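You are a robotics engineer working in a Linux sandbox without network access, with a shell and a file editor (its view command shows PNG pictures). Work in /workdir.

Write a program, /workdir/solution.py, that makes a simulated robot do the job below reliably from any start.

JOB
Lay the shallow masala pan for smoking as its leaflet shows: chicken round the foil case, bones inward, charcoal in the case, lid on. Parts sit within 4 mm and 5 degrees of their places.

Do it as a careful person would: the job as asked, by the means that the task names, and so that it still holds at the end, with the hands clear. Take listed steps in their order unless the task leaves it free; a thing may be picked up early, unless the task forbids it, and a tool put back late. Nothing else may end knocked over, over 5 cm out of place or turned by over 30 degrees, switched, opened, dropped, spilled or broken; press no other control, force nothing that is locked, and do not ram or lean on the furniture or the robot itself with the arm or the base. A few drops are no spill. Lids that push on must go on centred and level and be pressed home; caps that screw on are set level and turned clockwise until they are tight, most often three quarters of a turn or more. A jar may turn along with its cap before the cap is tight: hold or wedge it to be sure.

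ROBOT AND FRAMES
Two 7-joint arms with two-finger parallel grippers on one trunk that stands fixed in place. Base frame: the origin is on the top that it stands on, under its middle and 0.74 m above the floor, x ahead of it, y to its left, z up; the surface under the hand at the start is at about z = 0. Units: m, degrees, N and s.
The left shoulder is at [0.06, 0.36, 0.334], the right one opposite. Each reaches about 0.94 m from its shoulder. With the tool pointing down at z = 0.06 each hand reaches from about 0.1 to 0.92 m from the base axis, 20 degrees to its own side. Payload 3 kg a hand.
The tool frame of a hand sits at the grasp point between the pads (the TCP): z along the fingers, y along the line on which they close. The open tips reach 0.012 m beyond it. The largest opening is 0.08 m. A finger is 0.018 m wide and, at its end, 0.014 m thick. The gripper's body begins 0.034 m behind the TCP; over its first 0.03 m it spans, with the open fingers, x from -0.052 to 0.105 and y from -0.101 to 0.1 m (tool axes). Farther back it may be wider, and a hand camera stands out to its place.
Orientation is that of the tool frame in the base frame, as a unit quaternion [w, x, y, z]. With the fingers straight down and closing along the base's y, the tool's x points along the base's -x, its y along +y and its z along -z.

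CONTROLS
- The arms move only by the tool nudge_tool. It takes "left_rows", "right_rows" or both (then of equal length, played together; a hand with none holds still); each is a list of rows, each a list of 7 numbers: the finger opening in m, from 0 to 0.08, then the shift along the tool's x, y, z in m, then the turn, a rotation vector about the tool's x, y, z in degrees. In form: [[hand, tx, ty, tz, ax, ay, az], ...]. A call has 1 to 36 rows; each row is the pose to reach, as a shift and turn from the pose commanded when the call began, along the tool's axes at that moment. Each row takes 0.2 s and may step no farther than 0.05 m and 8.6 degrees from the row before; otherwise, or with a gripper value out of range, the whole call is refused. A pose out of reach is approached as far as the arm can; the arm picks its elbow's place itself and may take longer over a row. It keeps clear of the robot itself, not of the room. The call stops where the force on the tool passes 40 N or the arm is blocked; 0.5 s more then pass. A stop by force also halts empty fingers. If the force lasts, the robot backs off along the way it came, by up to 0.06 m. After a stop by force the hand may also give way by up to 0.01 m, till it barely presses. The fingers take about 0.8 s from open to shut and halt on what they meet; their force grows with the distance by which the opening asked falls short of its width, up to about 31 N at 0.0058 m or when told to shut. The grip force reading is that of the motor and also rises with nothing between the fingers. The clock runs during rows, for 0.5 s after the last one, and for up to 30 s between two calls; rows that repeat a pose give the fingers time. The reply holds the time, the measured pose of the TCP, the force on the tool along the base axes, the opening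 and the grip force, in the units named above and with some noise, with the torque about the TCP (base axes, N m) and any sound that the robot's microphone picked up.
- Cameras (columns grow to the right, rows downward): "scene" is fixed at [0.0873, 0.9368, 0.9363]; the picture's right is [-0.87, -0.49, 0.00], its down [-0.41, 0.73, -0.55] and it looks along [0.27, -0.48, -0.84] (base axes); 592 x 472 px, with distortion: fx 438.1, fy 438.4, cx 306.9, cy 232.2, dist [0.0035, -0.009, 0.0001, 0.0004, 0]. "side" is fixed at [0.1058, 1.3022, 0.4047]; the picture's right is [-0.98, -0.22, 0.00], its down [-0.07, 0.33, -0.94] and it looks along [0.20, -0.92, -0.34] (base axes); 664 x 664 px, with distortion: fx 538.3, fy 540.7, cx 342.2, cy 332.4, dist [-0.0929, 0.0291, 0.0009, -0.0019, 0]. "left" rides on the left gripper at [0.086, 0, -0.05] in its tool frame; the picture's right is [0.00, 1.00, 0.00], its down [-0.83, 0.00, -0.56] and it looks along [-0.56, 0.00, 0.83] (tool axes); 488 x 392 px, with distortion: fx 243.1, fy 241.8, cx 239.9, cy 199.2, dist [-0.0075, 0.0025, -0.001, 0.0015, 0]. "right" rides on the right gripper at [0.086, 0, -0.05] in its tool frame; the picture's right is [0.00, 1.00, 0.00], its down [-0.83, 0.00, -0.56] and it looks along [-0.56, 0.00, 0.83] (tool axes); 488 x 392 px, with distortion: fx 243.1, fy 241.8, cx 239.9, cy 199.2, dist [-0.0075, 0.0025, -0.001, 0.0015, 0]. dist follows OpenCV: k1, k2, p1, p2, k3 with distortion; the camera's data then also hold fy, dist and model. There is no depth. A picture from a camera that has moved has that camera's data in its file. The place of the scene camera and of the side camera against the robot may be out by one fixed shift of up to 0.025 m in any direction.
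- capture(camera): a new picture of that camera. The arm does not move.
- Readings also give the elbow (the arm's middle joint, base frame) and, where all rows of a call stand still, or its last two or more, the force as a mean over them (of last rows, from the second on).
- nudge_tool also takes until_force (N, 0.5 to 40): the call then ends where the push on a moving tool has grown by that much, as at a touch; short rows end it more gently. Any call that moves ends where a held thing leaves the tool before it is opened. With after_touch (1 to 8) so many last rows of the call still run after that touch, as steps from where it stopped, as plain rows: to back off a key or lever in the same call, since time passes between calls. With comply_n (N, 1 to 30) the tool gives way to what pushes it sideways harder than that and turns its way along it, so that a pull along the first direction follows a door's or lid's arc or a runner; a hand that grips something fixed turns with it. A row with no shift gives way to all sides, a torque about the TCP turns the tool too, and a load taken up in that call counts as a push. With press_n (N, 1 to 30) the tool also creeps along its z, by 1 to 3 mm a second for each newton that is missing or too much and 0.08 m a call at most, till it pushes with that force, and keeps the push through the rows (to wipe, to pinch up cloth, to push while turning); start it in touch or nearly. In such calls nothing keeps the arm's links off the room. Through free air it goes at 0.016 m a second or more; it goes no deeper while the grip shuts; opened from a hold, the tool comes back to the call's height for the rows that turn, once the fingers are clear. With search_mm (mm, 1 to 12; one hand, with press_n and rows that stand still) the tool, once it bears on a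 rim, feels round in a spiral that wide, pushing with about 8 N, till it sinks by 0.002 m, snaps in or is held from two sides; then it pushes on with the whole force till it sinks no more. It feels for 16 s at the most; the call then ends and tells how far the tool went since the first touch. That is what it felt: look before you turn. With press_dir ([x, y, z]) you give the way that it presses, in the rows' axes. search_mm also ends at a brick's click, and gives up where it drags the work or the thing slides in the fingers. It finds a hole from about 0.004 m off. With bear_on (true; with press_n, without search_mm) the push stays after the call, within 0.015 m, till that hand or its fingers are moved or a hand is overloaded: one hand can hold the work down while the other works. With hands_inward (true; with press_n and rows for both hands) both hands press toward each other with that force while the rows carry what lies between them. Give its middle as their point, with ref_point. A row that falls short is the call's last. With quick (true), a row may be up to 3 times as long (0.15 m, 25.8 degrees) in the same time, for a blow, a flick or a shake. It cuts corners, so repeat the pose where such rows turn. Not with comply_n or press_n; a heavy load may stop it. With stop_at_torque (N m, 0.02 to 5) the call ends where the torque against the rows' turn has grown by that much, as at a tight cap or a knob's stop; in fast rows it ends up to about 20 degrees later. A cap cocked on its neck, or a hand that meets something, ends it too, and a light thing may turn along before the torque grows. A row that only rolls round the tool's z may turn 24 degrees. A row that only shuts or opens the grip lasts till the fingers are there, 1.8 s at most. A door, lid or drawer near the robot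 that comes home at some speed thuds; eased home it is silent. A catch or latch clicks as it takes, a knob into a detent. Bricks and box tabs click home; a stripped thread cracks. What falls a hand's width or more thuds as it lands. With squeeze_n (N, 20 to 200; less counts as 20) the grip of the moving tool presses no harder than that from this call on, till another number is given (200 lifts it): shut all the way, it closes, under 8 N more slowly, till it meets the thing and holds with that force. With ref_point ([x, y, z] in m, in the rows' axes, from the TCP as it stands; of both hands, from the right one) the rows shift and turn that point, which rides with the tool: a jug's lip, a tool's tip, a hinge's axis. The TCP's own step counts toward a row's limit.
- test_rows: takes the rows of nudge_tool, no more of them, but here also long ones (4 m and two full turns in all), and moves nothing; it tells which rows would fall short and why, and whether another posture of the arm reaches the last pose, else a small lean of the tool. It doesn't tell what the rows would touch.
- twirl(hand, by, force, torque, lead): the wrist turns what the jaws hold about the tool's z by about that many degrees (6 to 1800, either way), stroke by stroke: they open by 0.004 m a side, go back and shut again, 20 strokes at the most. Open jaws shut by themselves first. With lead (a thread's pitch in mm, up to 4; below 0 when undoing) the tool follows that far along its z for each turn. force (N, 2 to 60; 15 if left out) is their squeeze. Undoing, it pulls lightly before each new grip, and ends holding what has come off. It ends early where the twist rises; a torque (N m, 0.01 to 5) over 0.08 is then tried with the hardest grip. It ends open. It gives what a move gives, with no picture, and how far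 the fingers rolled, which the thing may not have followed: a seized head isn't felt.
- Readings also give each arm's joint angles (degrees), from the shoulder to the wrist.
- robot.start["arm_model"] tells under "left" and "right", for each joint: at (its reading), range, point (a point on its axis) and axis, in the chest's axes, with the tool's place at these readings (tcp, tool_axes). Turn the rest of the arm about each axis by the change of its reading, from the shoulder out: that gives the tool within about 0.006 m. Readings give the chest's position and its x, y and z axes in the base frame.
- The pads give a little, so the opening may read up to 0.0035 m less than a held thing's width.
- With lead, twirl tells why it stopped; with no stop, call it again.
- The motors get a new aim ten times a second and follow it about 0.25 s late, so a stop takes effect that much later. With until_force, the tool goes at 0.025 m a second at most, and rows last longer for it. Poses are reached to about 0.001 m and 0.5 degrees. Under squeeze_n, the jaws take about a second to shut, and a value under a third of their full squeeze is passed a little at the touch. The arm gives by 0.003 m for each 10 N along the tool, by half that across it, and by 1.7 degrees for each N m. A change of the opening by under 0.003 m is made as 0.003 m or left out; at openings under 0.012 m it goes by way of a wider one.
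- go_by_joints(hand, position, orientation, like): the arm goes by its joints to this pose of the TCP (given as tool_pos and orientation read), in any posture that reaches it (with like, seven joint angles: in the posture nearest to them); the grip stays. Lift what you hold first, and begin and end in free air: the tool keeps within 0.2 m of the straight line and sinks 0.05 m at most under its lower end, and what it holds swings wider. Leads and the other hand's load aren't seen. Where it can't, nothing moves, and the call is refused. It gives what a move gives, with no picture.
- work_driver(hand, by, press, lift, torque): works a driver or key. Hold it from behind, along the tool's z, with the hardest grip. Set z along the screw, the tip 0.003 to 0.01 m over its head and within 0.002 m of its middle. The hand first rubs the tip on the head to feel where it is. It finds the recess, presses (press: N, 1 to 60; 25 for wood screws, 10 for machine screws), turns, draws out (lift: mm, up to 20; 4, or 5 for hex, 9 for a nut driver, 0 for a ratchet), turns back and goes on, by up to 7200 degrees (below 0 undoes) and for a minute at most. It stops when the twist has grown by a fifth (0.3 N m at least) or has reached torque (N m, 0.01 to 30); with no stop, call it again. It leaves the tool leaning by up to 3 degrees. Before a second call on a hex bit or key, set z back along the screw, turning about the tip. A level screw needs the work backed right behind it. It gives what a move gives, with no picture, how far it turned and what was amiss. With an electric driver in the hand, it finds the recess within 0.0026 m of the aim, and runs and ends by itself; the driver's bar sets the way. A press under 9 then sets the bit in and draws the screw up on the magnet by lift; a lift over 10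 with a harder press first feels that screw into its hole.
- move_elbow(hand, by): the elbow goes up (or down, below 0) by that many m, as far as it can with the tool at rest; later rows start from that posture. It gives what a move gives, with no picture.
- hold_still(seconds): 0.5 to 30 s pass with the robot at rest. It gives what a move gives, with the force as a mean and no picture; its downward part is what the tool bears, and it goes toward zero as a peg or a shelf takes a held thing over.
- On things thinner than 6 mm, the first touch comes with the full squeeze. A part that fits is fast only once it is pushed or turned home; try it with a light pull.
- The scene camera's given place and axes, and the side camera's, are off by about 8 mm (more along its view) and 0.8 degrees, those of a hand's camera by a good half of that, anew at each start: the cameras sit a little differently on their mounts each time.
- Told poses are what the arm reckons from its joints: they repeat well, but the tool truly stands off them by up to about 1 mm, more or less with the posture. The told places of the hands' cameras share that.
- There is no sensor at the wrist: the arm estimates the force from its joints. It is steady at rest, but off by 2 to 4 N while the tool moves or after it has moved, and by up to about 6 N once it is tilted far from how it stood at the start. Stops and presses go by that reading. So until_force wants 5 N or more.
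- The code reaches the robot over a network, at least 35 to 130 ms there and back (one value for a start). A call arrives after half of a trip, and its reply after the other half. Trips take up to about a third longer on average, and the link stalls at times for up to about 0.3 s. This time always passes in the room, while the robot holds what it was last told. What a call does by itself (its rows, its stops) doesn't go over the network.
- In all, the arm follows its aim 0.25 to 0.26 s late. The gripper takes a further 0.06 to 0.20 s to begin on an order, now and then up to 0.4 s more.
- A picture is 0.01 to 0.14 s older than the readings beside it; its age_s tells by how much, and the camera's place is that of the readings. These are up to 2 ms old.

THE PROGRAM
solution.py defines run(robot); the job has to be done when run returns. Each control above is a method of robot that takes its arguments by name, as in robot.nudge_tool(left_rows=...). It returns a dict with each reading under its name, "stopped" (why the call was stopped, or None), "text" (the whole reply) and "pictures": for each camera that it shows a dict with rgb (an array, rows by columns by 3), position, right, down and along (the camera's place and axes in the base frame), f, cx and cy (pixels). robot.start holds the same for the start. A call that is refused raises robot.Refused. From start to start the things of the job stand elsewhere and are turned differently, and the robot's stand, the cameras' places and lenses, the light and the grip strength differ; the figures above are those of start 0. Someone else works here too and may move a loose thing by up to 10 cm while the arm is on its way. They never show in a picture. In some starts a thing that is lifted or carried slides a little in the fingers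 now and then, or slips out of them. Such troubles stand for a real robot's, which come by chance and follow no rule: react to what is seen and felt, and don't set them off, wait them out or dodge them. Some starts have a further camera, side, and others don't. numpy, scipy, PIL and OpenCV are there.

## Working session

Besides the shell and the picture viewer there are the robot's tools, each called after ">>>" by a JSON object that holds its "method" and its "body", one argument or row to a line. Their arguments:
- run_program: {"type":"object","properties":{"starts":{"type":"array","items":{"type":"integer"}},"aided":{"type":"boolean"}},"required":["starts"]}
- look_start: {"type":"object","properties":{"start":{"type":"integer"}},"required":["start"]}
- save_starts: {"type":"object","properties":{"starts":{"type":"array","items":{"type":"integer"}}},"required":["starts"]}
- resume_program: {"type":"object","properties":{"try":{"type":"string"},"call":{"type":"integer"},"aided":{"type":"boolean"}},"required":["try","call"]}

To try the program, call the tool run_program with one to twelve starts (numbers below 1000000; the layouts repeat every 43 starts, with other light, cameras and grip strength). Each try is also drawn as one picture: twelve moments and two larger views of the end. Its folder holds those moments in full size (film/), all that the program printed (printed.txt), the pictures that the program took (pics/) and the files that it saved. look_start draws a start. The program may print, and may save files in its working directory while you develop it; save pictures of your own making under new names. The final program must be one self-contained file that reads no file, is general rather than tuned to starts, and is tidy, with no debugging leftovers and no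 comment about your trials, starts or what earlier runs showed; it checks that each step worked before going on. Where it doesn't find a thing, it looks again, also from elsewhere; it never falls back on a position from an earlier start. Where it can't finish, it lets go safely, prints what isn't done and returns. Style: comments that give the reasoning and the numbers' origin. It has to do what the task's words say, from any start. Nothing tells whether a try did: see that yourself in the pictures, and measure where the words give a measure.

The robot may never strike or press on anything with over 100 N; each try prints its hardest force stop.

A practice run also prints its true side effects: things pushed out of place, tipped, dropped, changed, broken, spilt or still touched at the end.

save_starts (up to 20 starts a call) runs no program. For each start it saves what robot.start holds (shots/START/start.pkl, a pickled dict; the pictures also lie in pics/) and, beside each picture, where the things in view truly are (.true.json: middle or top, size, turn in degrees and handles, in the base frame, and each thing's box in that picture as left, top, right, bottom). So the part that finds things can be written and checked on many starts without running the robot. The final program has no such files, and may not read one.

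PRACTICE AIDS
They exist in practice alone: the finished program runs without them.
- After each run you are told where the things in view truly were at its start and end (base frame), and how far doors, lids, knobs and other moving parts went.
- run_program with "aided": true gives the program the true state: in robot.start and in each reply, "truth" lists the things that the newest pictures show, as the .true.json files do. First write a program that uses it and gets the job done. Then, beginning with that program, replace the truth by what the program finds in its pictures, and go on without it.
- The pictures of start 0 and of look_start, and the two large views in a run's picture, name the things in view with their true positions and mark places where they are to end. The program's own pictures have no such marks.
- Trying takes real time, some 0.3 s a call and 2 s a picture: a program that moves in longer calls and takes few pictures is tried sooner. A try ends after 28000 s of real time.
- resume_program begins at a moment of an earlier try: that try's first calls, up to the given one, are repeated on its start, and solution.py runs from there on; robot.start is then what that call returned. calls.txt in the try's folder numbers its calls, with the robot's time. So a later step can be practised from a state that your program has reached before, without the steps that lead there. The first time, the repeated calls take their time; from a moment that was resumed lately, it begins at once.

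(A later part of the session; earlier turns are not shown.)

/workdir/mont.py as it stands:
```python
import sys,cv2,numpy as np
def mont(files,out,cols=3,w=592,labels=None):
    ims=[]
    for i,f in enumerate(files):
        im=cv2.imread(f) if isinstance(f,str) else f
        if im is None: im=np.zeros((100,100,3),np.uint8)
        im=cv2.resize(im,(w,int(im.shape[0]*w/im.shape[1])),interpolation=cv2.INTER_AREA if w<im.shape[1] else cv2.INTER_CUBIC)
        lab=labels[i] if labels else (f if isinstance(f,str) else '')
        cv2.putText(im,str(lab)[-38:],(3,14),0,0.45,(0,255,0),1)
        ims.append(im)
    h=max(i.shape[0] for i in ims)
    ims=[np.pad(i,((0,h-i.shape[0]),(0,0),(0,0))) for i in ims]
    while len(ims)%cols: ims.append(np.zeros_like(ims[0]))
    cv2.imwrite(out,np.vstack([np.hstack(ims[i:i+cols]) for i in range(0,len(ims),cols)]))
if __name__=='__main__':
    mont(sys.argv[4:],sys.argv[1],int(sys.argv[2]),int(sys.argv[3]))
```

View /workdir/v/a.png

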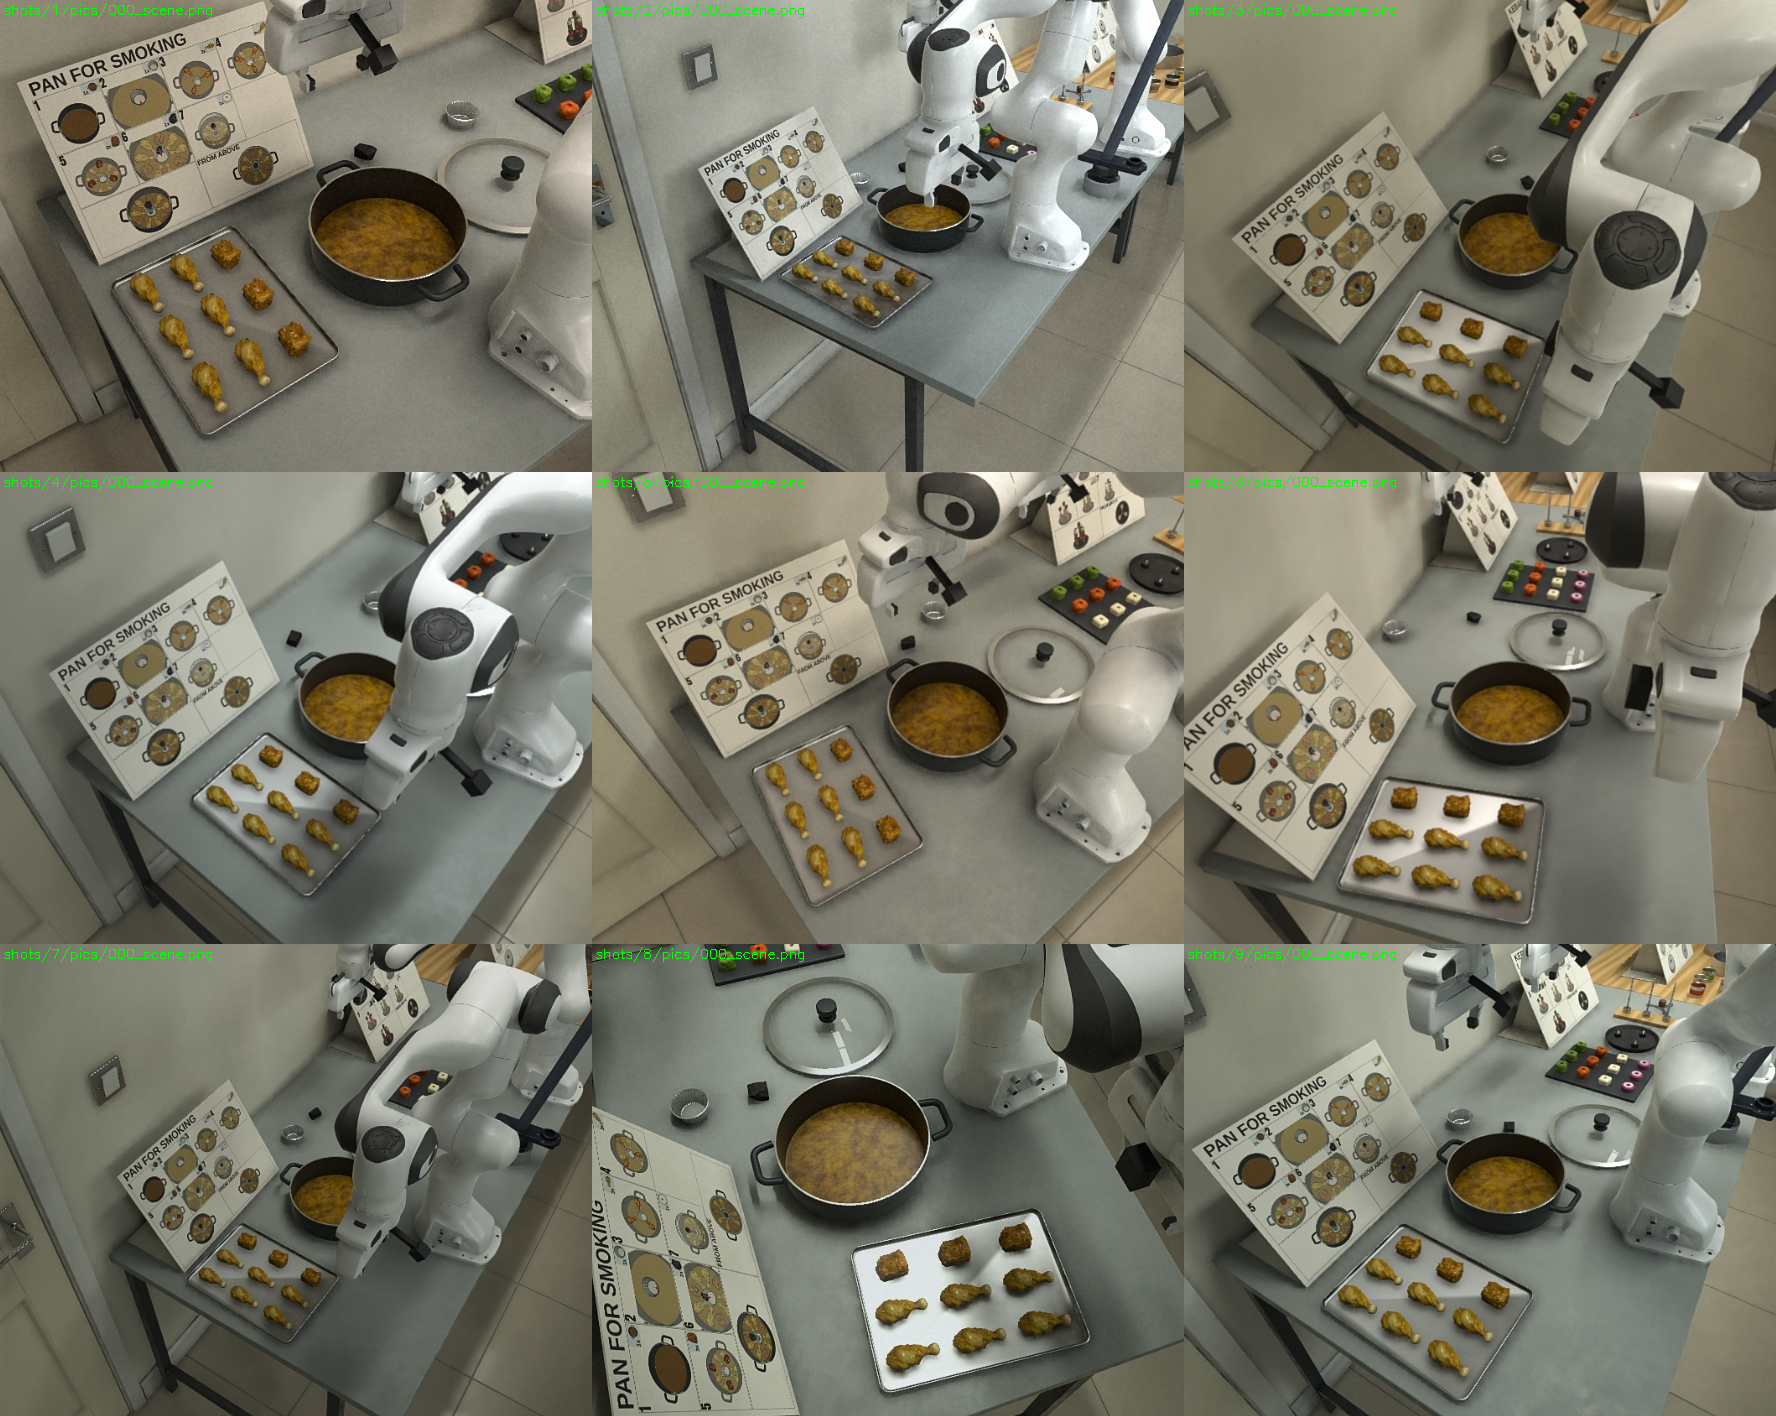

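View /workdir/v/b.png

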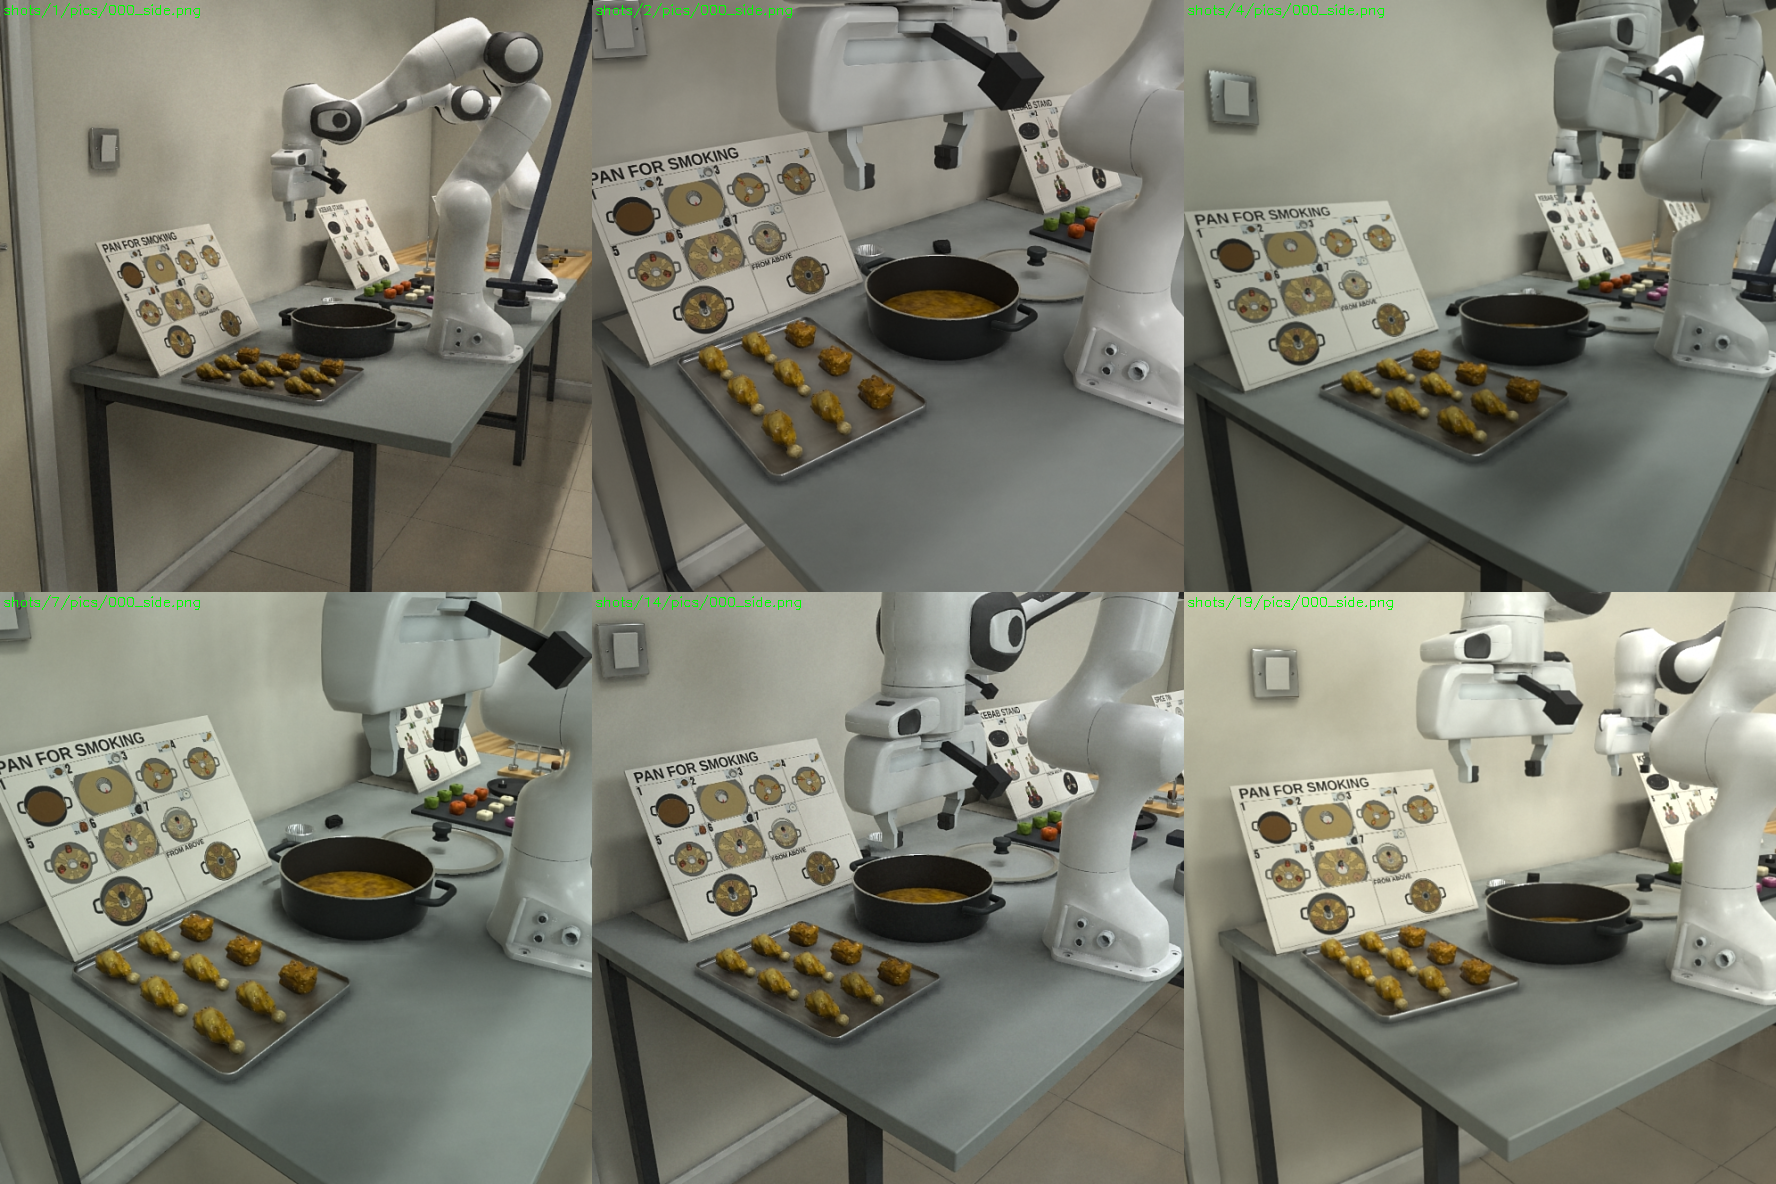

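```bash
cd /workdir; cat > truth.py <<'E'
import pickle,json,glob,sys
import numpy as np
def things(s):
    T={}
    for f in glob.glob(f'shots/{s}/pics/*.true.json'):
        for t in json.load(open(f))['things']: T[(t['name'],tuple(t['centre']))]=t
    return [T[k] for k in sorted(T)]
if __name__=='__main__':
  for s in list(range(46))+[86,87]:
    T=things(s); d=pickle.load(open(f'shots/{s}/start.pkl','rb'))
    o=f'{s:2d} '
    for n in ['pan','lid','case','charcoal','leaflet']:
        t=[t for t in T if (t['name'].endswith(n) or t['name'].startswith(n))]
        o+=f' {n}:'+(f"{t[0]['centre'][0]:.3f},{t[0]['centre'][1]:.3f},{t[0]['yaw']:4.0f}" if t else '------')
    c=[t for t in T if 'marin' in t['name']]
    m=np.mean([t['centre'] for t in c],0)
    o+=f" tray {m[0]:.3f},{m[1]:.3f},{np.mean([t['yaw'] for t in c]):3.0f} n{len(c)} R{d['right_tool_pos'][:2]} {len(d['pictures'])}"
    print(o)
  print({(t['name'],tuple(t['size'])) for s in range(43) for t in things(s)})
E
python3 truth.py
```

```text
 0  pan:0.336,0.457,   0 lid:0.237,0.158,  83 case:0.562,0.346,   3 charcoal:0.447,0.028, -53 leaflet:------ tray 0.297,0.728,  0 n9 R[0.6061, 0.0213] 4
 1  pan:0.303,0.458,  -1 lid:0.304,0.179, -88 case:0.490,0.121,-113 charcoal:0.509,0.343, 102 leaflet:0.627,0.653, -89 tray 0.327,0.749,  2 n9 R[0.6357, 0.0036] 4
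 2  pan:0.318,0.457,   3 lid:0.328,0.177, -92 case:0.600,0.370,-109 charcoal:0.541,0.216, -27 leaflet:------ tray 0.333,0.736, -5 n9 R[0.592, 0.0499] 4
 3  pan:0.337,0.447,  -3 lid:0.215,0.140,-178 case:0.520,0.174,  23 charcoal:0.399,0.226,-118 leaflet:------ tray 0.302,0.747,  5 n9 R[0.4851, 0.0095] 4
 4  pan:0.336,0.529,  -5 lid:0.249,0.228,   2 case:0.508,0.222,-103 charcoal:0.588,0.442,-165 leaflet:------ tray 0.304,0.803, -1 n9 R[0.4768, 0.0893] 4
 5  pan:0.324,0.451,   3 lid:0.317,0.155, -90 case:0.596,0.245,   0 charcoal:0.560,0.363, 146 leaflet:------ tray 0.318,0.746, -8 n9 R[0.5352, 0.0013] 4
 6  pan:0.312,0.502,   5 lid:0.263,0.184,  92 case:0.676,0.266,  11 charcoal:0.499,0.149,  53 leaflet:------ tray 0.346,0.806,  5 n9 R[0.615, 0.0086] 4
 7  pan:0.327,0.454,-178 lid:0.319,0.156, -81 case:0.572,0.289,  28 charcoal:0.572,0.168, 146 leaflet:------ tray 0.359,0.755, -2 n9 R[0.5483, 0.0241] 4
 8  pan:0.331,0.459,   0 lid:0.293,0.155,-178 case:0.572,0.275,-121 charcoal:0.455,0.275, -96 leaflet:------ tray 0.243,0.740, -5 n9 R[0.5973, 0.0135] 4
 9  pan:0.339,0.457,  -1 lid:0.239,0.162, -99 case:0.562,0.299,-167 charcoal:0.440,0.261,-152 leaflet:------ tray 0.323,0.758, -1 n9 R[0.4843, 0.0173] 4
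10  pan:0.326,0.458,  -2 lid:0.251,0.156, -82 case:0.591,0.299, 165 charcoal:0.540,0.135, 133 leaflet:------ tray 0.337,0.766, -1 n9 R[0.4834, 0.0354] 4
11  pan:0.300,0.464,  -1 lid:0.249,0.154, 163 case:0.556,0.354,  68 charcoal:0.659,0.229, 151 leaflet:------ tray 0.356,0.732, -4 n9 R[0.544, 0.0961] 4
12  pan:0.335,0.444,   0 lid:0.274,0.145, -85 case:0.580,0.353,  44 charcoal:0.534,0.183,-116 leaflet:------ tray 0.319,0.733,-11 n9 R[0.5491, 0.1076] 4
13  pan:0.322,0.459,  -3 lid:0.268,0.163, -86 case:0.511,0.271, -86 charcoal:0.560,0.341,  -2 leaflet:------ tray 0.324,0.740, -4 n9 R[0.484, 0.0363] 4
14  pan:0.330,0.460,  -3 lid:0.381,0.136,  85 case:0.647,0.230,  21 charcoal:0.615,0.319,-117 leaflet:------ tray 0.301,0.743,  1 n9 R[0.5917, 0.0361] 4
15  pan:0.296,0.446,  -3 lid:0.205,0.142,  91 case:0.463,0.200, 144 charcoal:0.460,0.023, -92 leaflet:0.634,-0.380, -90 tray 0.293,0.733,  8 n9 R[0.6942, -0.36] 4
16  pan:0.335,0.455,   0 lid:0.251,0.172, 178 case:0.640,0.257,   9 charcoal:0.587,0.337,  -5 leaflet:------ tray 0.317,0.738,-12 n9 R[0.625, 0.0516] 4
17  pan:0.319,0.419,   1 lid:0.242,0.135, -85 case:0.530,0.226,  58 charcoal:0.439,0.091, -54 leaflet:0.634,-0.380, -90 tray 0.283,0.731, 15 n9 R[0.6945, -0.3601] 4
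18  pan:0.346,0.453,   0 lid:0.338,0.162,  85 case:0.621,0.381, -37 charcoal:0.591,0.251,-179 leaflet:------ tray 0.340,0.730, -3 n9 R[0.554, 0.0784] 4
19  pan:0.302,0.463,   1 lid:0.363,0.158, -81 case:0.591,0.351, -77 charcoal:0.623,0.229,-138 leaflet:------ tray 0.352,0.742, -5 n9 R[0.4788, 0.0793] 4
20  pan:0.326,0.460,   2 lid:0.207,0.158,  91 case:0.545,0.153, -94 charcoal:0.459,0.227,  59 leaflet:------ tray 0.353,0.743,  5 n9 R[0.5969, 0.0632] 4
21  pan:0.334,0.453,  -2 lid:0.224,0.167, -94 case:0.496,0.201, -93 charcoal:0.429,0.127, -85 leaflet:0.625,0.637, -88 tray 0.318,0.767,  1 n9 R[0.5512, 0.0998] 4
22  pan:0.323,0.453,  -1 lid:0.291,0.153,-105 case:0.529,0.113, -46 charcoal:0.548,0.360, -92 leaflet:------ tray 0.260,0.733,  5 n9 R[0.5968, 0.009] 4
23  pan:0.345,0.450,   0 lid:0.308,0.161, 177 case:0.589,0.132,  79 charcoal:0.586,0.289, 119 leaflet:------ tray 0.305,0.711, -1 n9 R[0.5544, 0.0779] 4
24  pan:0.317,0.457,   1 lid:0.301,0.161,-177 case:0.586,0.281, -19 charcoal:0.506,0.187,-175 leaflet:------ tray 0.262,0.750,  2 n9 R[0.6301, 0.0483] 4
25  pan:0.326,0.449,   0 lid:0.288,0.174, -91 case:0.573,0.321, 122 charcoal:0.459,0.123, -84 leaflet:------ tray 0.342,0.768, -1 n9 R[0.4852, 0.007] 4
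26  pan:0.345,0.450,   0 lid:0.247,0.140,-178 case:0.609,0.236, -74 charcoal:0.580,0.144,  27 leaflet:------ tray 0.348,0.746,  1 n9 R[0.5399, 0.0847] 4
27  pan:0.314,0.450,   4 lid:0.234,0.156, -85 case:0.488,0.245, 129 charcoal:0.645,0.299,-148 leaflet:------ tray 0.319,0.756,  0 n9 R[0.5468, 0.0376] 4
28  pan:0.326,0.464,  -1 lid:0.249,0.140,  -6 case:0.655,0.250,  56 charcoal:0.470,0.296, 128 leaflet:------ tray 0.360,0.726,  2 n9 R[0.5334, 0.0474] 4
29  pan:0.333,0.059,  -2 lid:0.352,-0.246,-104 case:0.596,-0.287, 135 charcoal:0.637,-0.117, 110 leaflet:0.628,0.237, -91 tray 0.348,0.364, -2 n9 R[0.4852, -0.0156] 4
30  pan:0.329,0.434,   8 lid:0.268,0.143, -89 case:0.625,0.240,   1 charcoal:0.447,0.093, -64 leaflet:------ tray 0.360,0.752, -1 n9 R[0.5536, 0.0847] 4
31  pan:0.321,0.503,  -3 lid:0.332,0.210, -97 case:0.590,0.329,-172 charcoal:0.535,0.192, 105 leaflet:------ tray 0.261,0.774,  0 n9 R[0.4799, 0.0724] 4
32  pan:0.338,0.062,  -1 lid:0.342,-0.228, -86 case:0.636,-0.051,-172 charcoal:0.525,-0.273, -67 leaflet:0.623,0.244, -89 tray 0.334,0.339,  0 n9 R[0.561, -0.0192] 4
33  pan:0.321,0.535,   0 lid:0.312,0.239, -84 case:0.570,0.341, -56 charcoal:0.579,0.489,  68 leaflet:------ tray 0.256,0.800, -4 n9 R[0.5218, 0.0149] 4
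34  pan:0.345,0.450,   0 lid:0.242,0.144,   0 case:0.607,0.326,-145 charcoal:0.569,0.129,   9 leaflet:------ tray 0.330,0.738,  1 n9 R[0.5914, 0.0773] 4
35  pan:0.327,0.452, 174 lid:0.313,0.146,-177 case:0.514,0.262, 179 charcoal:0.618,0.298, -30 leaflet:------ tray 0.315,0.738, -2 n9 R[0.5583, 0.0481] 4
36  pan:0.340,0.455,  -2 lid:0.242,0.149, -97 case:0.485,0.172,  26 charcoal:0.588,0.342, -96 leaflet:------ tray 0.227,0.744,  0 n9 R[0.4836, 0.0401] 4
37  pan:0.345,0.450,   0 lid:0.306,0.160,  83 case:0.525,0.135,  53 charcoal:0.590,0.218,-122 leaflet:------ tray 0.311,0.745, 10 n9 R[0.5685, 0.0914] 4
38  pan:0.321,0.504,  -3 lid:0.281,0.180, -86 case:0.517,0.215, -87 charcoal:0.547,0.380,  64 leaflet:------ tray 0.335,0.784, -5 n9 R[0.5524, 0.0912] 4
39  pan:0.332,0.443,   4 lid:0.214,0.138,  84 case:0.525,0.236, -82 charcoal:0.433,0.098,  39 leaflet:------ tray 0.331,0.729, -7 n9 R[0.5977, 0.0473] 4
40  pan:0.336,0.455,  -2 lid:0.254,0.153,-170 case:0.596,0.189,-125 charcoal:0.631,0.102, -89 leaflet:------ tray 0.261,0.729, -1 n9 R[0.5576, 0.0458] 4
41  pan:0.327,0.442,   1 lid:0.300,0.155, -92 case:0.559,0.321,  -2 charcoal:0.500,0.134, -40 leaflet:------ tray 0.304,0.744, -3 n9 R[0.5531, 0.0863] 4
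42  pan:0.319,0.451,   1 lid:0.249,0.157, -95 case:0.531,0.182, 153 charcoal:0.600,0.318,  37 leaflet:------ tray 0.281,0.720,  4 n9 R[0.5528, 0.0888] 4
43  pan:0.336,0.457,   0 lid:0.237,0.158,  83 case:0.562,0.346,   3 charcoal:0.447,0.028, -53 leaflet:------ tray 0.297,0.728,  0 n9 R[0.517, 0.0309] 4
44  pan:0.303,0.458,  -2 lid:0.304,0.178, -88 case:0.490,0.120,-113 charcoal:0.509,0.342, 102 leaflet:------ tray 0.327,0.749,  2 n9 R[0.5364, 0.0594] 4
45  pan:0.318,0.457,   3 lid:0.328,0.177, -92 case:0.600,0.370,-109 charcoal:0.541,0.216, -27 leaflet:------ tray 0.333,0.736, -5 n9 R[0.5491, 0.1102] 4
86  pan:0.336,0.457,   0 lid:0.237,0.158,  83 case:0.562,0.346,   3 charcoal:0.447,0.028, -53 leaflet:------ tray 0.297,0.728,  0 n9 R[0.6091, 0.0737] 4
87  pan:0.303,0.458,  -2 lid:0.304,0.178, -88 case:0.490,0.120,-113 charcoal:0.509,0.342, 102 leaflet:------ tray 0.327,0.749,  2 n9 R[0.4843, 0.028] 4Traceback (most recent call last):
  File "/workdir/truth.py", line 19, in <module>
    print({(t['name'],tuple(t['size'])) for s in range(43) for t in things(s)})
                            ~^^^^^^^^
KeyError: 'size'
```

>>> {"method": "look_start", "body": {
  "start": 1
}}

```text
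clock: 0.0
left_tool_pos: [0.3957, 0.4995, 0.3069]
left_orientation: [0.001, -0.001, 1.0, 0.0]
left_ft_force: [0.0, 0.0, 0.0]
left_torque: [0.0, 0.0, 0.0]
left_grip_width: 0.0799
left_grasp_force: 0.1
left_joint angles: [-22.2, -31.4, -0.3, 153.3, -0.2, 58.0, -22.3]
left_elbow: [-0.0273, 0.325, 0.647]
right_tool_pos: [0.6357, 0.0036, 0.3139]
right_orientation: [0.0, 0.0, 1.0, 0.0]
right_ft_force: [0.0, 0.0, 0.0]
right_torque: [0.0, 0.0, 0.0]
right_grip_width: 0.0799
right_grasp_force: 0.0
right_joint angles: [27.9, 24.5, 5.4, 87.5, -2.4, 68.1, 33.6]
right_elbow: [0.238, -0.257, 0.588]
chest position: [0.0, -0.0001, 0.334]
chest axes: [[1.0, 0.0004, 0.0], [-0.0004, 1.0, 0.0], [0.0, 0.0, 1.0]]
pictures: runs/004_start1/pics/000_scene.png, runs/004_start1/pics/000_right.png, runs/004_start1/pics/000_left.png, runs/004_start1/pics/000_side.png
```

View /workdir/runs/004_start1/pics/000_scene.png

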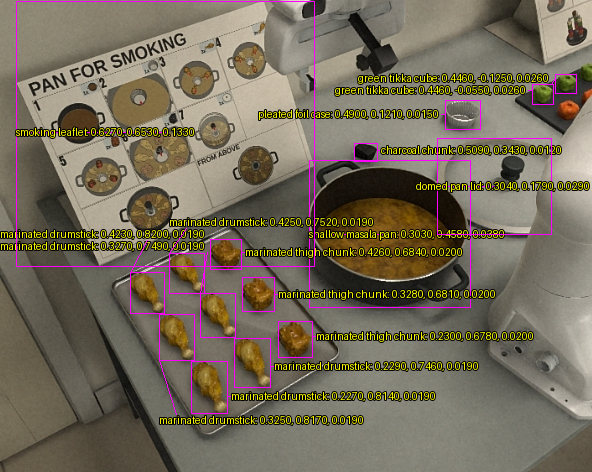

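```bash
cd /workdir; python3 mont.py v/a.png 3 592 shots/{29,32,15}/pics/000_scene.png shots/{29,32,15}/pics/000_side.png; python3 - <<'E'
from truth import *
S=set()
for s in range(43):
    for t in things(s):
        S.add((t['name'],str(t.get('size')),tuple(k for k in t if k not in('name','size','centre','yaw','tilt','box','foot_top_z'))))
for x in sorted(S): print(x)
for s in (29,32):
    d=pickle.load(open(f'shots/{s}/start.pkl','rb')); print(d['text'])
    for t in things(s): print(t)
E
```

```text
('charcoal chunk', '[0.027, 0.024, 0.034]', ())
('domed pan lid', '[0.249, 0.249, 0.058]', ())
('green tikka cube', '[0.031, 0.031, 0.027]', ())
('kebab stand leaflet', '[0.42, 0.193, 0.265]', ())
('light switch rocker', 'None', ('handles', 'moves', 'axis', 'pivot', 'now', 'shut_open'))
('marinated drumstick', '[0.078, 0.035, 0.03]', ())
('marinated thigh chunk', '[0.049, 0.04, 0.032]', ())
('orange tikka cube', '[0.032, 0.032, 0.028]', ())
('pleated foil case', '[0.064, 0.064, 0.029]', ())
('shallow masala pan', '[0.334, 0.246, 0.075]', ())
('smoking leaflet', '[0.42, 0.193, 0.265]', ())
('steel chicken tray', '[0.225, 0.31, 0.012]', ())
clock: 0.0
left_tool_pos: [0.3882, 0.3854, 0.2555]
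left_orientation: [0.0, 0.0, 1.0, 0.0]
left_ft_force: [0.0, 0.0, 0.0]
left_torque: [0.0, 0.0, 0.0]
left_grip_width: 0.08
left_grasp_force: 0.1
left_joint angles: [-7.2, -34.0, 3.0, 163.3, 2.2, 50.7, -6.1]
left_elbow: [-0.047, 0.3421, 0.6421]
right_tool_pos: [0.4852, -0.0156, 0.2539]
right_orientation: [0.0, 0.001, 1.0, 0.0]
right_ft_force: [0.0, 0.0, 0.0]
right_torque: [0.0, 0.0, 0.0]
right_grip_width: 0.08
right_grasp_force: 0.0
right_joint angles: [33.8, 5.1, 5.3, 124.4, -0.5, 50.5, 39.5]
right_elbow: [0.147, -0.293, 0.6422]
chest position: [0.0, 0.0001, 0.334]
chest axes: [[1.0, 0.0004, 0.0], [-0.0004, 1.0, 0.0], [0.0, 0.0, 1.0]]
{'name': 'charcoal chunk', 'centre': [0.637, -0.117, 0.012], 'size': [0.027, 0.024, 0.034], 'yaw': 110.0, 'tilt': 92, 'foot_top_z': [-0.001, 0.025]}
{'name': 'domed pan lid', 'centre': [0.352, -0.246, 0.029], 'size': [0.249, 0.249, 0.058], 'yaw': -104.0, 'tilt': 0, 'foot_top_z': [0.0, 0.058]}
{'name': 'light switch rocker', 'centre': [0.733, 0.35, 0.453], 'handles': [[0.734, 0.35, 0.433]], 'moves': 'turns', 'axis': [0.0, -1.0, 0.0], 'pivot': [0.735, 0.35, 0.453], 'now': 7.0, 'shut_open': [-7.0, 7.0]}
{'name': 'marinated drumstick', 'centre': [0.251, 0.367, 0.019], 'size': [0.078, 0.035, 0.03], 'yaw': -6.0, 'tilt': 0, 'foot_top_z': [0.004, 0.035], 'box': [196, -2, 236, 28]}
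{'name': 'marinated drumstick', 'centre': [0.253, 0.435, 0.019], 'size': [0.078, 0.035, 0.03], 'yaw': -6.0, 'tilt': 0, 'foot_top_z': [0.004, 0.035], 'box': [272, -2, 312, 30]}
{'name': 'marinated drumstick', 'centre': [0.349, 0.364, 0.019], 'size': [0.078, 0.035, 0.03], 'yaw': -2.0, 'tilt': 0, 'foot_top_z': [0.004, 0.035], 'box': [204, 50, 235, 128]}
{'name': 'marinated drumstick', 'centre': [0.351, 0.431, 0.019], 'size': [0.078, 0.035, 0.03], 'yaw': -2.0, 'tilt': 0, 'foot_top_z': [0.004, 0.035], 'box': [263, 53, 296, 130]}
{'name': 'marinated drumstick', 'centre': [0.446, 0.36, 0.019], 'size': [0.078, 0.035, 0.03], 'yaw': 2.0, 'tilt': 0, 'foot_top_z': [0.004, 0.035], 'box': [208, 141, 235, 197]}
{'name': 'marinated drumstick', 'centre': [0.449, 0.428, 0.019], 'size': [0.078, 0.035, 0.03], 'yaw': 2.0, 'tilt': 0, 'foot_top_z': [0.004, 0.035], 'box': [258, 142, 285, 198]}
{'name': 'marinated thigh chunk', 'centre': [0.247, 0.299, 0.02], 'size': [0.049, 0.04, 0.032], 'yaw': -6.0, 'tilt': 0, 'foot_top_z': [0.004, 0.036], 'box': [135, -1, 162, 4]}
{'name': 'marinated thigh chunk', 'centre': [0.345, 0.296, 0.02], 'size': [0.049, 0.04, 0.032], 'yaw': -2.0, 'tilt': 0, 'foot_top_z': [0.004, 0.036], 'box': [133, 63, 177, 112]}
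{'name': 'marinated thigh chunk', 'centre': [0.443, 0.292, 0.02], 'size': [0.049, 0.04, 0.032], 'yaw': 2.0, 'tilt': 0, 'foot_top_z': [0.004, 0.036], 'box': [149, 149, 185, 188]}
{'name': 'pleated foil case', 'centre': [0.596, -0.287, 0.015], 'size': [0.064, 0.064, 0.029], 'yaw': 135.0, 'tilt': 0, 'foot_top_z': [0.0, 0.029]}
{'name': 'shallow masala pan', 'centre': [0.333, 0.059, 0.038], 'size': [0.334, 0.246, 0.075], 'yaw': -2.0, 'tilt': 0, 'foot_top_z': [0.0, 0.075], 'box': [-10, -1, 60, 224]}
{'name': 'smoking leaflet', 'centre': [0.628, 0.237, 0.133], 'size': [0.42, 0.193, 0.265], 'yaw': -91.0, 'tilt': 0, 'foot_top_z': [0.0, 0.265], 'box': [-9, 214, 293, 399]}
{'name': 'steel chicken tray', 'centre': [0.347, 0.362, 0.006], 'size': [0.225, 0.31, 0.012], 'yaw': -92.0, 'tilt': 0, 'foot_top_z': [0.0, 0.012], 'box': [96, -2, 337, 204]}
clock: 0.0
left_tool_pos: [0.4651, 0.3625, 0.2977]
left_orientation: [0.0, -0.001, 1.0, 0.0]
left_ft_force: [0.0, 0.0, 0.0]
left_torque: [0.0, 0.0, 0.0]
left_grip_width: 0.08
left_grasp_force: 0.0
left_joint angles: [-1.9, -22.5, 1.5, 147.5, 0.7, 55.0, -0.8]
left_elbow: [0.015, 0.356, 0.658]
right_tool_pos: [0.561, -0.0192, 0.2575]
right_orientation: [0.0, 0.0, 1.0, 0.0]
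right_ft_force: [0.0, 0.0, 0.0]
right_torque: [0.0, 0.0, 0.0]
right_grip_width: 0.08
right_grasp_force: 0.0
right_joint angles: [29.1, 14.2, 5.4, 111.3, -1.7, 54.5, 35.3]
right_elbow: [0.194, -0.2769, 0.62]
chest position: [0.0, -0.0, 0.3339]
chest axes: [[1.0, 0.0004, 0.0], [-0.0004, 1.0, 0.0], [0.0, 0.0, 1.0]]
{'name': 'charcoal chunk', 'centre': [0.525, -0.273, 0.012], 'size': [0.027, 0.024, 0.034], 'yaw': -67.0, 'tilt': 92, 'foot_top_z': [-0.001, 0.025]}
{'name': 'domed pan lid', 'centre': [0.342, -0.228, 0.029], 'size': [0.249, 0.249, 0.058], 'yaw': -86.0, 'tilt': 0, 'foot_top_z': [0.0, 0.058]}
{'name': 'marinated drumstick', 'centre': [0.236, 0.339, 0.019], 'size': [0.078, 0.035, 0.03], 'yaw': -4.0, 'tilt': 0, 'foot_top_z': [0.004, 0.035]}
{'name': 'marinated drumstick', 'centre': [0.236, 0.407, 0.019], 'size': [0.078, 0.035, 0.03], 'yaw': -4.0, 'tilt': 0, 'foot_top_z': [0.004, 0.035]}
{'name': 'marinated drumstick', 'centre': [0.334, 0.339, 0.019], 'size': [0.078, 0.035, 0.03], 'yaw': 0.0, 'tilt': 0, 'foot_top_z': [0.004, 0.035], 'box': [205, -2, 238, 33]}
{'name': 'marinated drumstick', 'centre': [0.334, 0.407, 0.019], 'size': [0.078, 0.035, 0.03], 'yaw': 0.0, 'tilt': 0, 'foot_top_z': [0.004, 0.035], 'box': [268, -2, 302, 33]}
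{'name': 'marinated drumstick', 'centre': [0.432, 0.34, 0.019], 'size': [0.078, 0.035, 0.03], 'yaw': 4.0, 'tilt': 0, 'foot_top_z': [0.004, 0.035], 'box': [212, 52, 240, 120]}
{'name': 'marinated drumstick', 'centre': [0.432, 0.408, 0.019], 'size': [0.078, 0.035, 0.03], 'yaw': 4.0, 'tilt': 0, 'foot_top_z': [0.004, 0.035], 'box': [265, 51, 293, 119]}
{'name': 'marinated thigh chunk', 'centre': [0.236, 0.271, 0.02], 'size': [0.049, 0.04, 0.032], 'yaw': -4.0, 'tilt': 0, 'foot_top_z': [0.004, 0.036]}
{'name': 'marinated thigh chunk', 'centre': [0.334, 0.271, 0.02], 'size': [0.049, 0.04, 0.032], 'yaw': 0.0, 'tilt': 0, 'foot_top_z': [0.004, 0.036], 'box': [140, -1, 177, 15]}
{'name': 'marinated thigh chunk', 'centre': [0.432, 0.272, 0.02], 'size': [0.049, 0.04, 0.032], 'yaw': 4.0, 'tilt': 0, 'foot_top_z': [0.004, 0.036], 'box': [149, 64, 188, 107]}
{'name': 'pleated foil case', 'centre': [0.636, -0.051, 0.015], 'size': [0.064, 0.064, 0.029], 'yaw': -172.0, 'tilt': 0, 'foot_top_z': [0.0, 0.029], 'box': [-9, 198, 6, 228]}
{'name': 'shallow masala pan', 'centre': [0.338, 0.062, 0.038], 'size': [0.334, 0.246, 0.075], 'yaw': -1.0, 'tilt': 0, 'foot_top_z': [0.0, 0.075], 'box': [-10, -1, 81, 153]}
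{'name': 'smoking leaflet', 'centre': [0.623, 0.244, 0.133], 'size': [0.42, 0.193, 0.265], 'yaw': -89.0, 'tilt': 0, 'foot_top_z': [0.0, 0.265], 'box': [-9, 151, 338, 399]}
{'name': 'steel chicken tray', 'centre': [0.333, 0.338, 0.006], 'size': [0.225, 0.31, 0.012], 'yaw': -90.0, 'tilt': 0, 'foot_top_z': [0.0, 0.012], 'box': [116, -2, 324, 130]}
```

View /workdir/v/a.png

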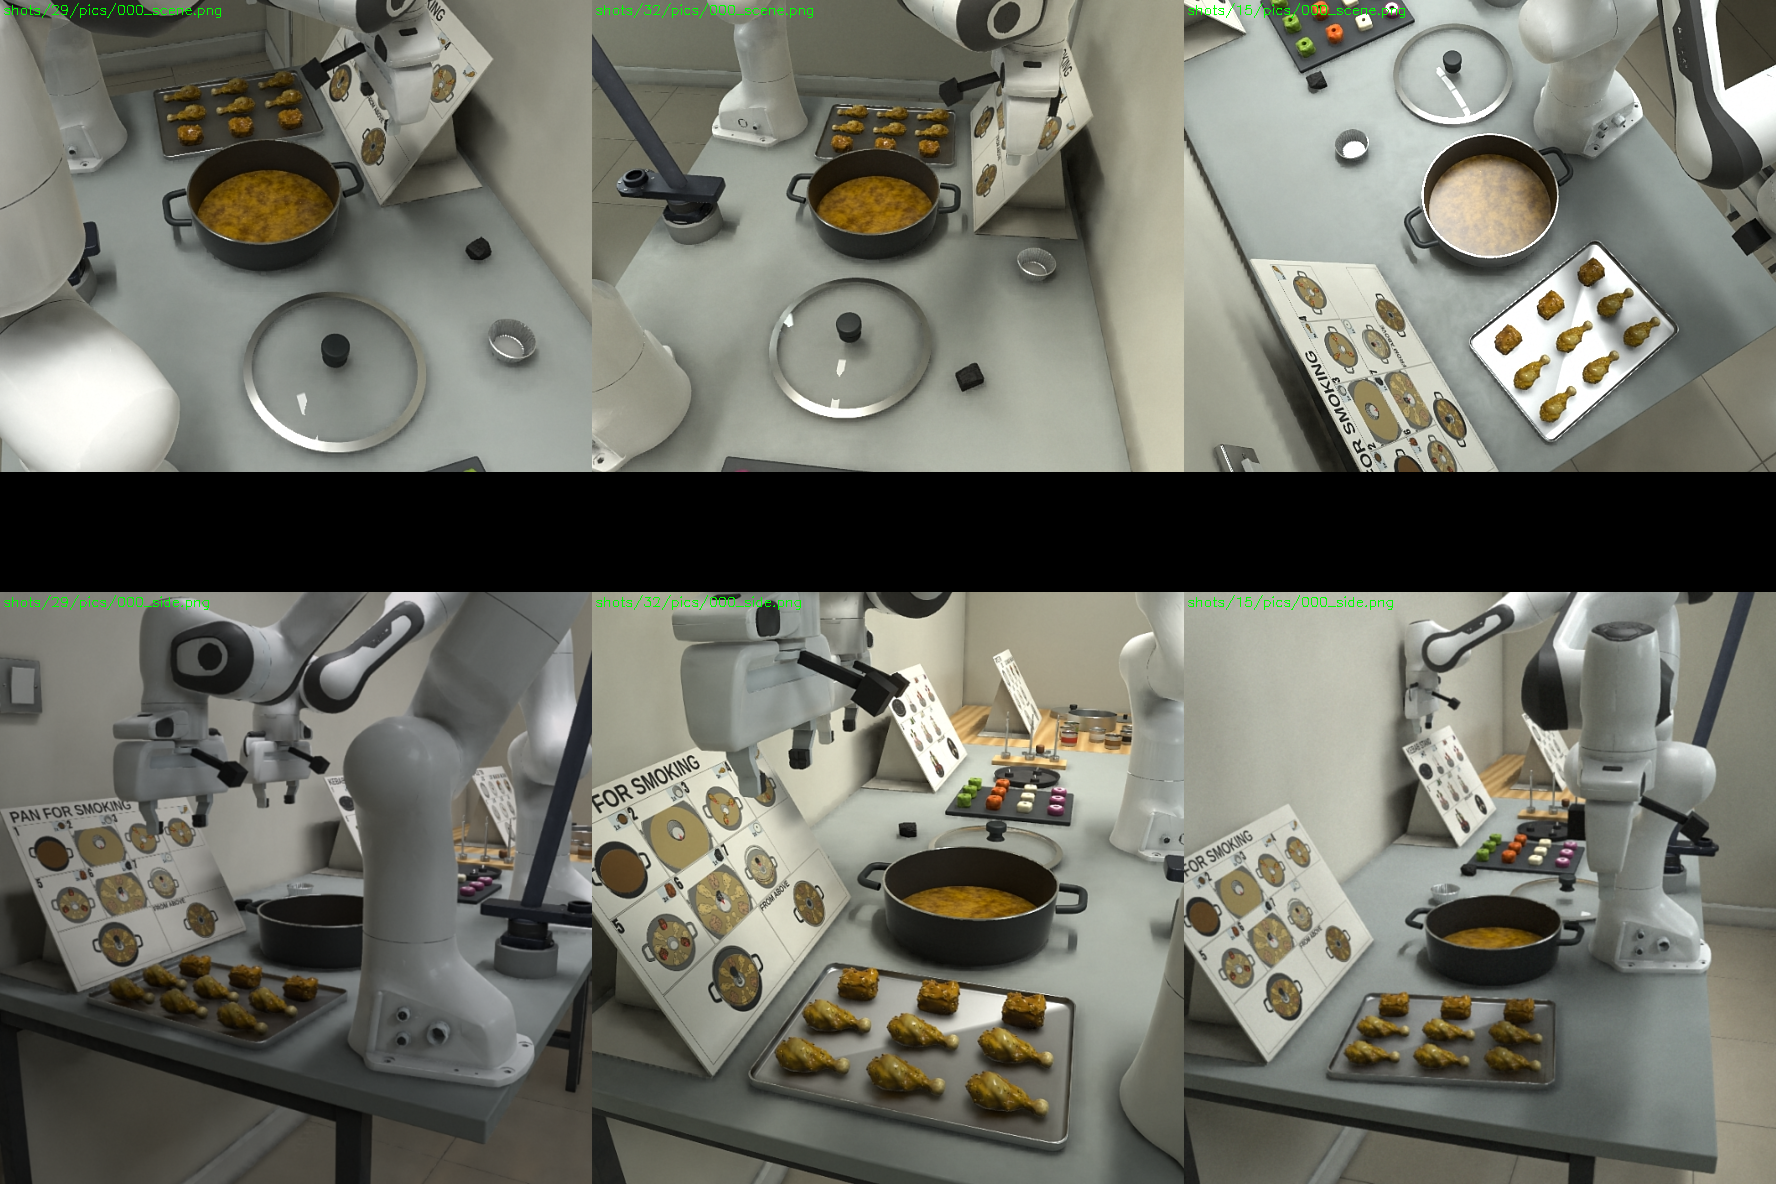

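```bash
cd /workdir; cat > lib.py <<'E'
import numpy as np, cv2
from scipy.spatial.transform import Rotation as Rot
def q2R(q): return Rot.from_quat([q[1],q[2],q[3],q[0]]).as_matrix()
def R2q(R):
    q=Rot.from_matrix(R).as_quat(); return [float(q[3]),float(q[0]),float(q[1]),float(q[2])]
def rz(d): return Rot.from_euler('z',d,degrees=True).as_matrix()
def ry(d): return Rot.from_euler('y',d,degrees=True).as_matrix()
def rx(d): return Rot.from_euler('x',d,degrees=True).as_matrix()
DOWN=np.diag([-1.,1,-1])
class Cam:
    def __init__(s,p):
        s.p=np.array(p['position'],float); R=np.array([p['right'],p['down'],p['along']],float)
        u,_,v=np.linalg.svd(R); s.R=u@v
        s.K=np.array([[p['f'],0,p['cx']],[0,p.get('fy',p['f']),p['cy']],[0,0,1.]]); s.d=np.array(p.get('dist',[0]*5),float); s.rgb=p.get('rgb')
    def proj(s,P):
        P=np.asarray(P,float); c=(P-s.p)@s.R.T; x=c[...,0]/c[...,2]; y=c[...,1]/c[...,2]
        k1,k2,p1,p2,k3=s.d; r=x*x+y*y; g=1+r*(k1+r*(k2+r*k3))
        xd=x*g+2*p1*x*y+p2*(r+2*x*x); yd=y*g+p1*(r+2*y*y)+2*p2*x*y
        return np.stack([s.K[0,0]*xd+s.K[0,2],s.K[1,1]*yd+s.K[1,2]],-1)
    def ray(s,uv):
        uv=np.asarray(uv,float); n=cv2.undistortPoints(uv.reshape(-1,1,2),s.K,s.d).reshape(-1,2)
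        return (np.c_[n,np.ones(len(n))]@s.R).reshape(uv.shape[:-1]+(3,))
    def at(s,uv,z):
        r=s.ray(uv); return s.p+r*((z-s.p[2])/r[...,2])[...,None]
def loadcam(png):
    import json
    p=json.load(open(png[:-4]+'.json')); p['rgb']=cv2.imread(png)[...,::-1].copy(); return Cam(p)
class Arm:
    def __init__(s,robot,side):
        s.r=robot; s.side=side; s.last=robot.start; s.sync(); s.g=s.last[side+'_grip_width']
    def sync(s):
        s.p=np.array(s.last[s.side+'_tool_pos']); s.R=q2R(s.last[s.side+'_orientation'])
    def go(s,p=None,R=None,g=None,step=0.04,dstep=7,hold=0,**kw):
        p=s.p if p is None else np.array(p,float); R=s.R if R is None else R
        if g is not None: s.g=g
        d=s.R.T@(p-s.p); w=Rot.from_matrix(s.R.T@R).as_rotvec(degrees=True)
        n=int(max(1,np.ceil(np.linalg.norm(d)/step),np.ceil(np.linalg.norm(w)/dstep)))
        assert n+hold<=36
        rows=[[float(min(0.08,s.g))]+[float(v) for v in list(d*min(i,n)/n)+list(w*min(i,n)/n)] for i in range(1,n+1+hold)]
        s.last=s.r.nudge_tool(**{s.side+'_rows':rows},**kw)
        s.p,s.R=p,R
        m=np.array(s.last[s.side+'_tool_pos']); e=Rot.from_matrix(q2R(s.last[s.side+'_orientation'])@R.T).as_rotvec(degrees=True)
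        print(s.side,'go',p.round(4),'err mm',((m-p)*1000).round(1),e.round(2),'F',s.last[s.side+'_ft_force'],'w',s.last[s.side+'_grip_width'],s.last[s.side+'_grasp_force'],s.last['stopped'],s.last[s.side+'_joint angles'],list(s.last.get('pictures',{})))
        if s.last['stopped'] or np.linalg.norm(m-p)>0.004: s.sync()
        return s.last
E
python3 - <<'E'
from lib import *
c=loadcam('shots/1/pics/000_scene.png')
print(c.at([98,265],0),c.at([314,166],0),c.at([17,82],0.265))
c=loadcam('shots/19/pics/000_side.png')
for z in (0.265,): print(c.at([(1230-1184)*664/592,(787-592)*664/592],z),c.at([(1433-1184)*664/592,(768-592)*664/592],z),c.at([(1276-1184)*664/592,(952-592)*664/592],0),c.at([(1478-1184)*664/592,(908-592)*664/592],0))
E
```

```text
[0.52521736 0.85510469 0.        ] [0.54013039 0.43351255 0.        ] [0.6663872  0.85921286 0.265     ]
[0.70541259 0.84814023 0.265     ] [0.74222546 0.39659657 0.265     ] [0.571693   0.84067047 0.        ] [0.56366496 0.41545131 0.        ]
```

```bash
cd /workdir; cat lib.py > solution.py; cat >> solution.py <<'E'
def run(robot):
    L=Arm(robot,'left')
    def P(u,v): return np.array([0.53+(1-v/0.3)*0.14,0.863-u,0.265*(1-v/0.3)])
    def view(C,tilt,d):
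        R=ry(-tilt)@DOWN
        cam=C-R@np.array([-0.562,0,0.827])*d
        r=L.go(cam-R@np.array([0.086,0,-0.05]),R,hold=1)
        robot.capture(camera='left')
    L.go([0.40,0.65,0.32])
    view(P(0.21,0.15),20,0.29)
    for u in (0.06,0.16,0.26,0.36): view(P(u,0.08),26,0.125)
    for u in (0.26,0.16,0.06): view(P(u,0.165),26,0.125)
    for u in (0.11,0.31): view(P(u,0.25),12,0.125)
    L.go([0.40,0.55,0.25],DOWN)
    print(L.last['text'])
E
```

```text
(no output)
```

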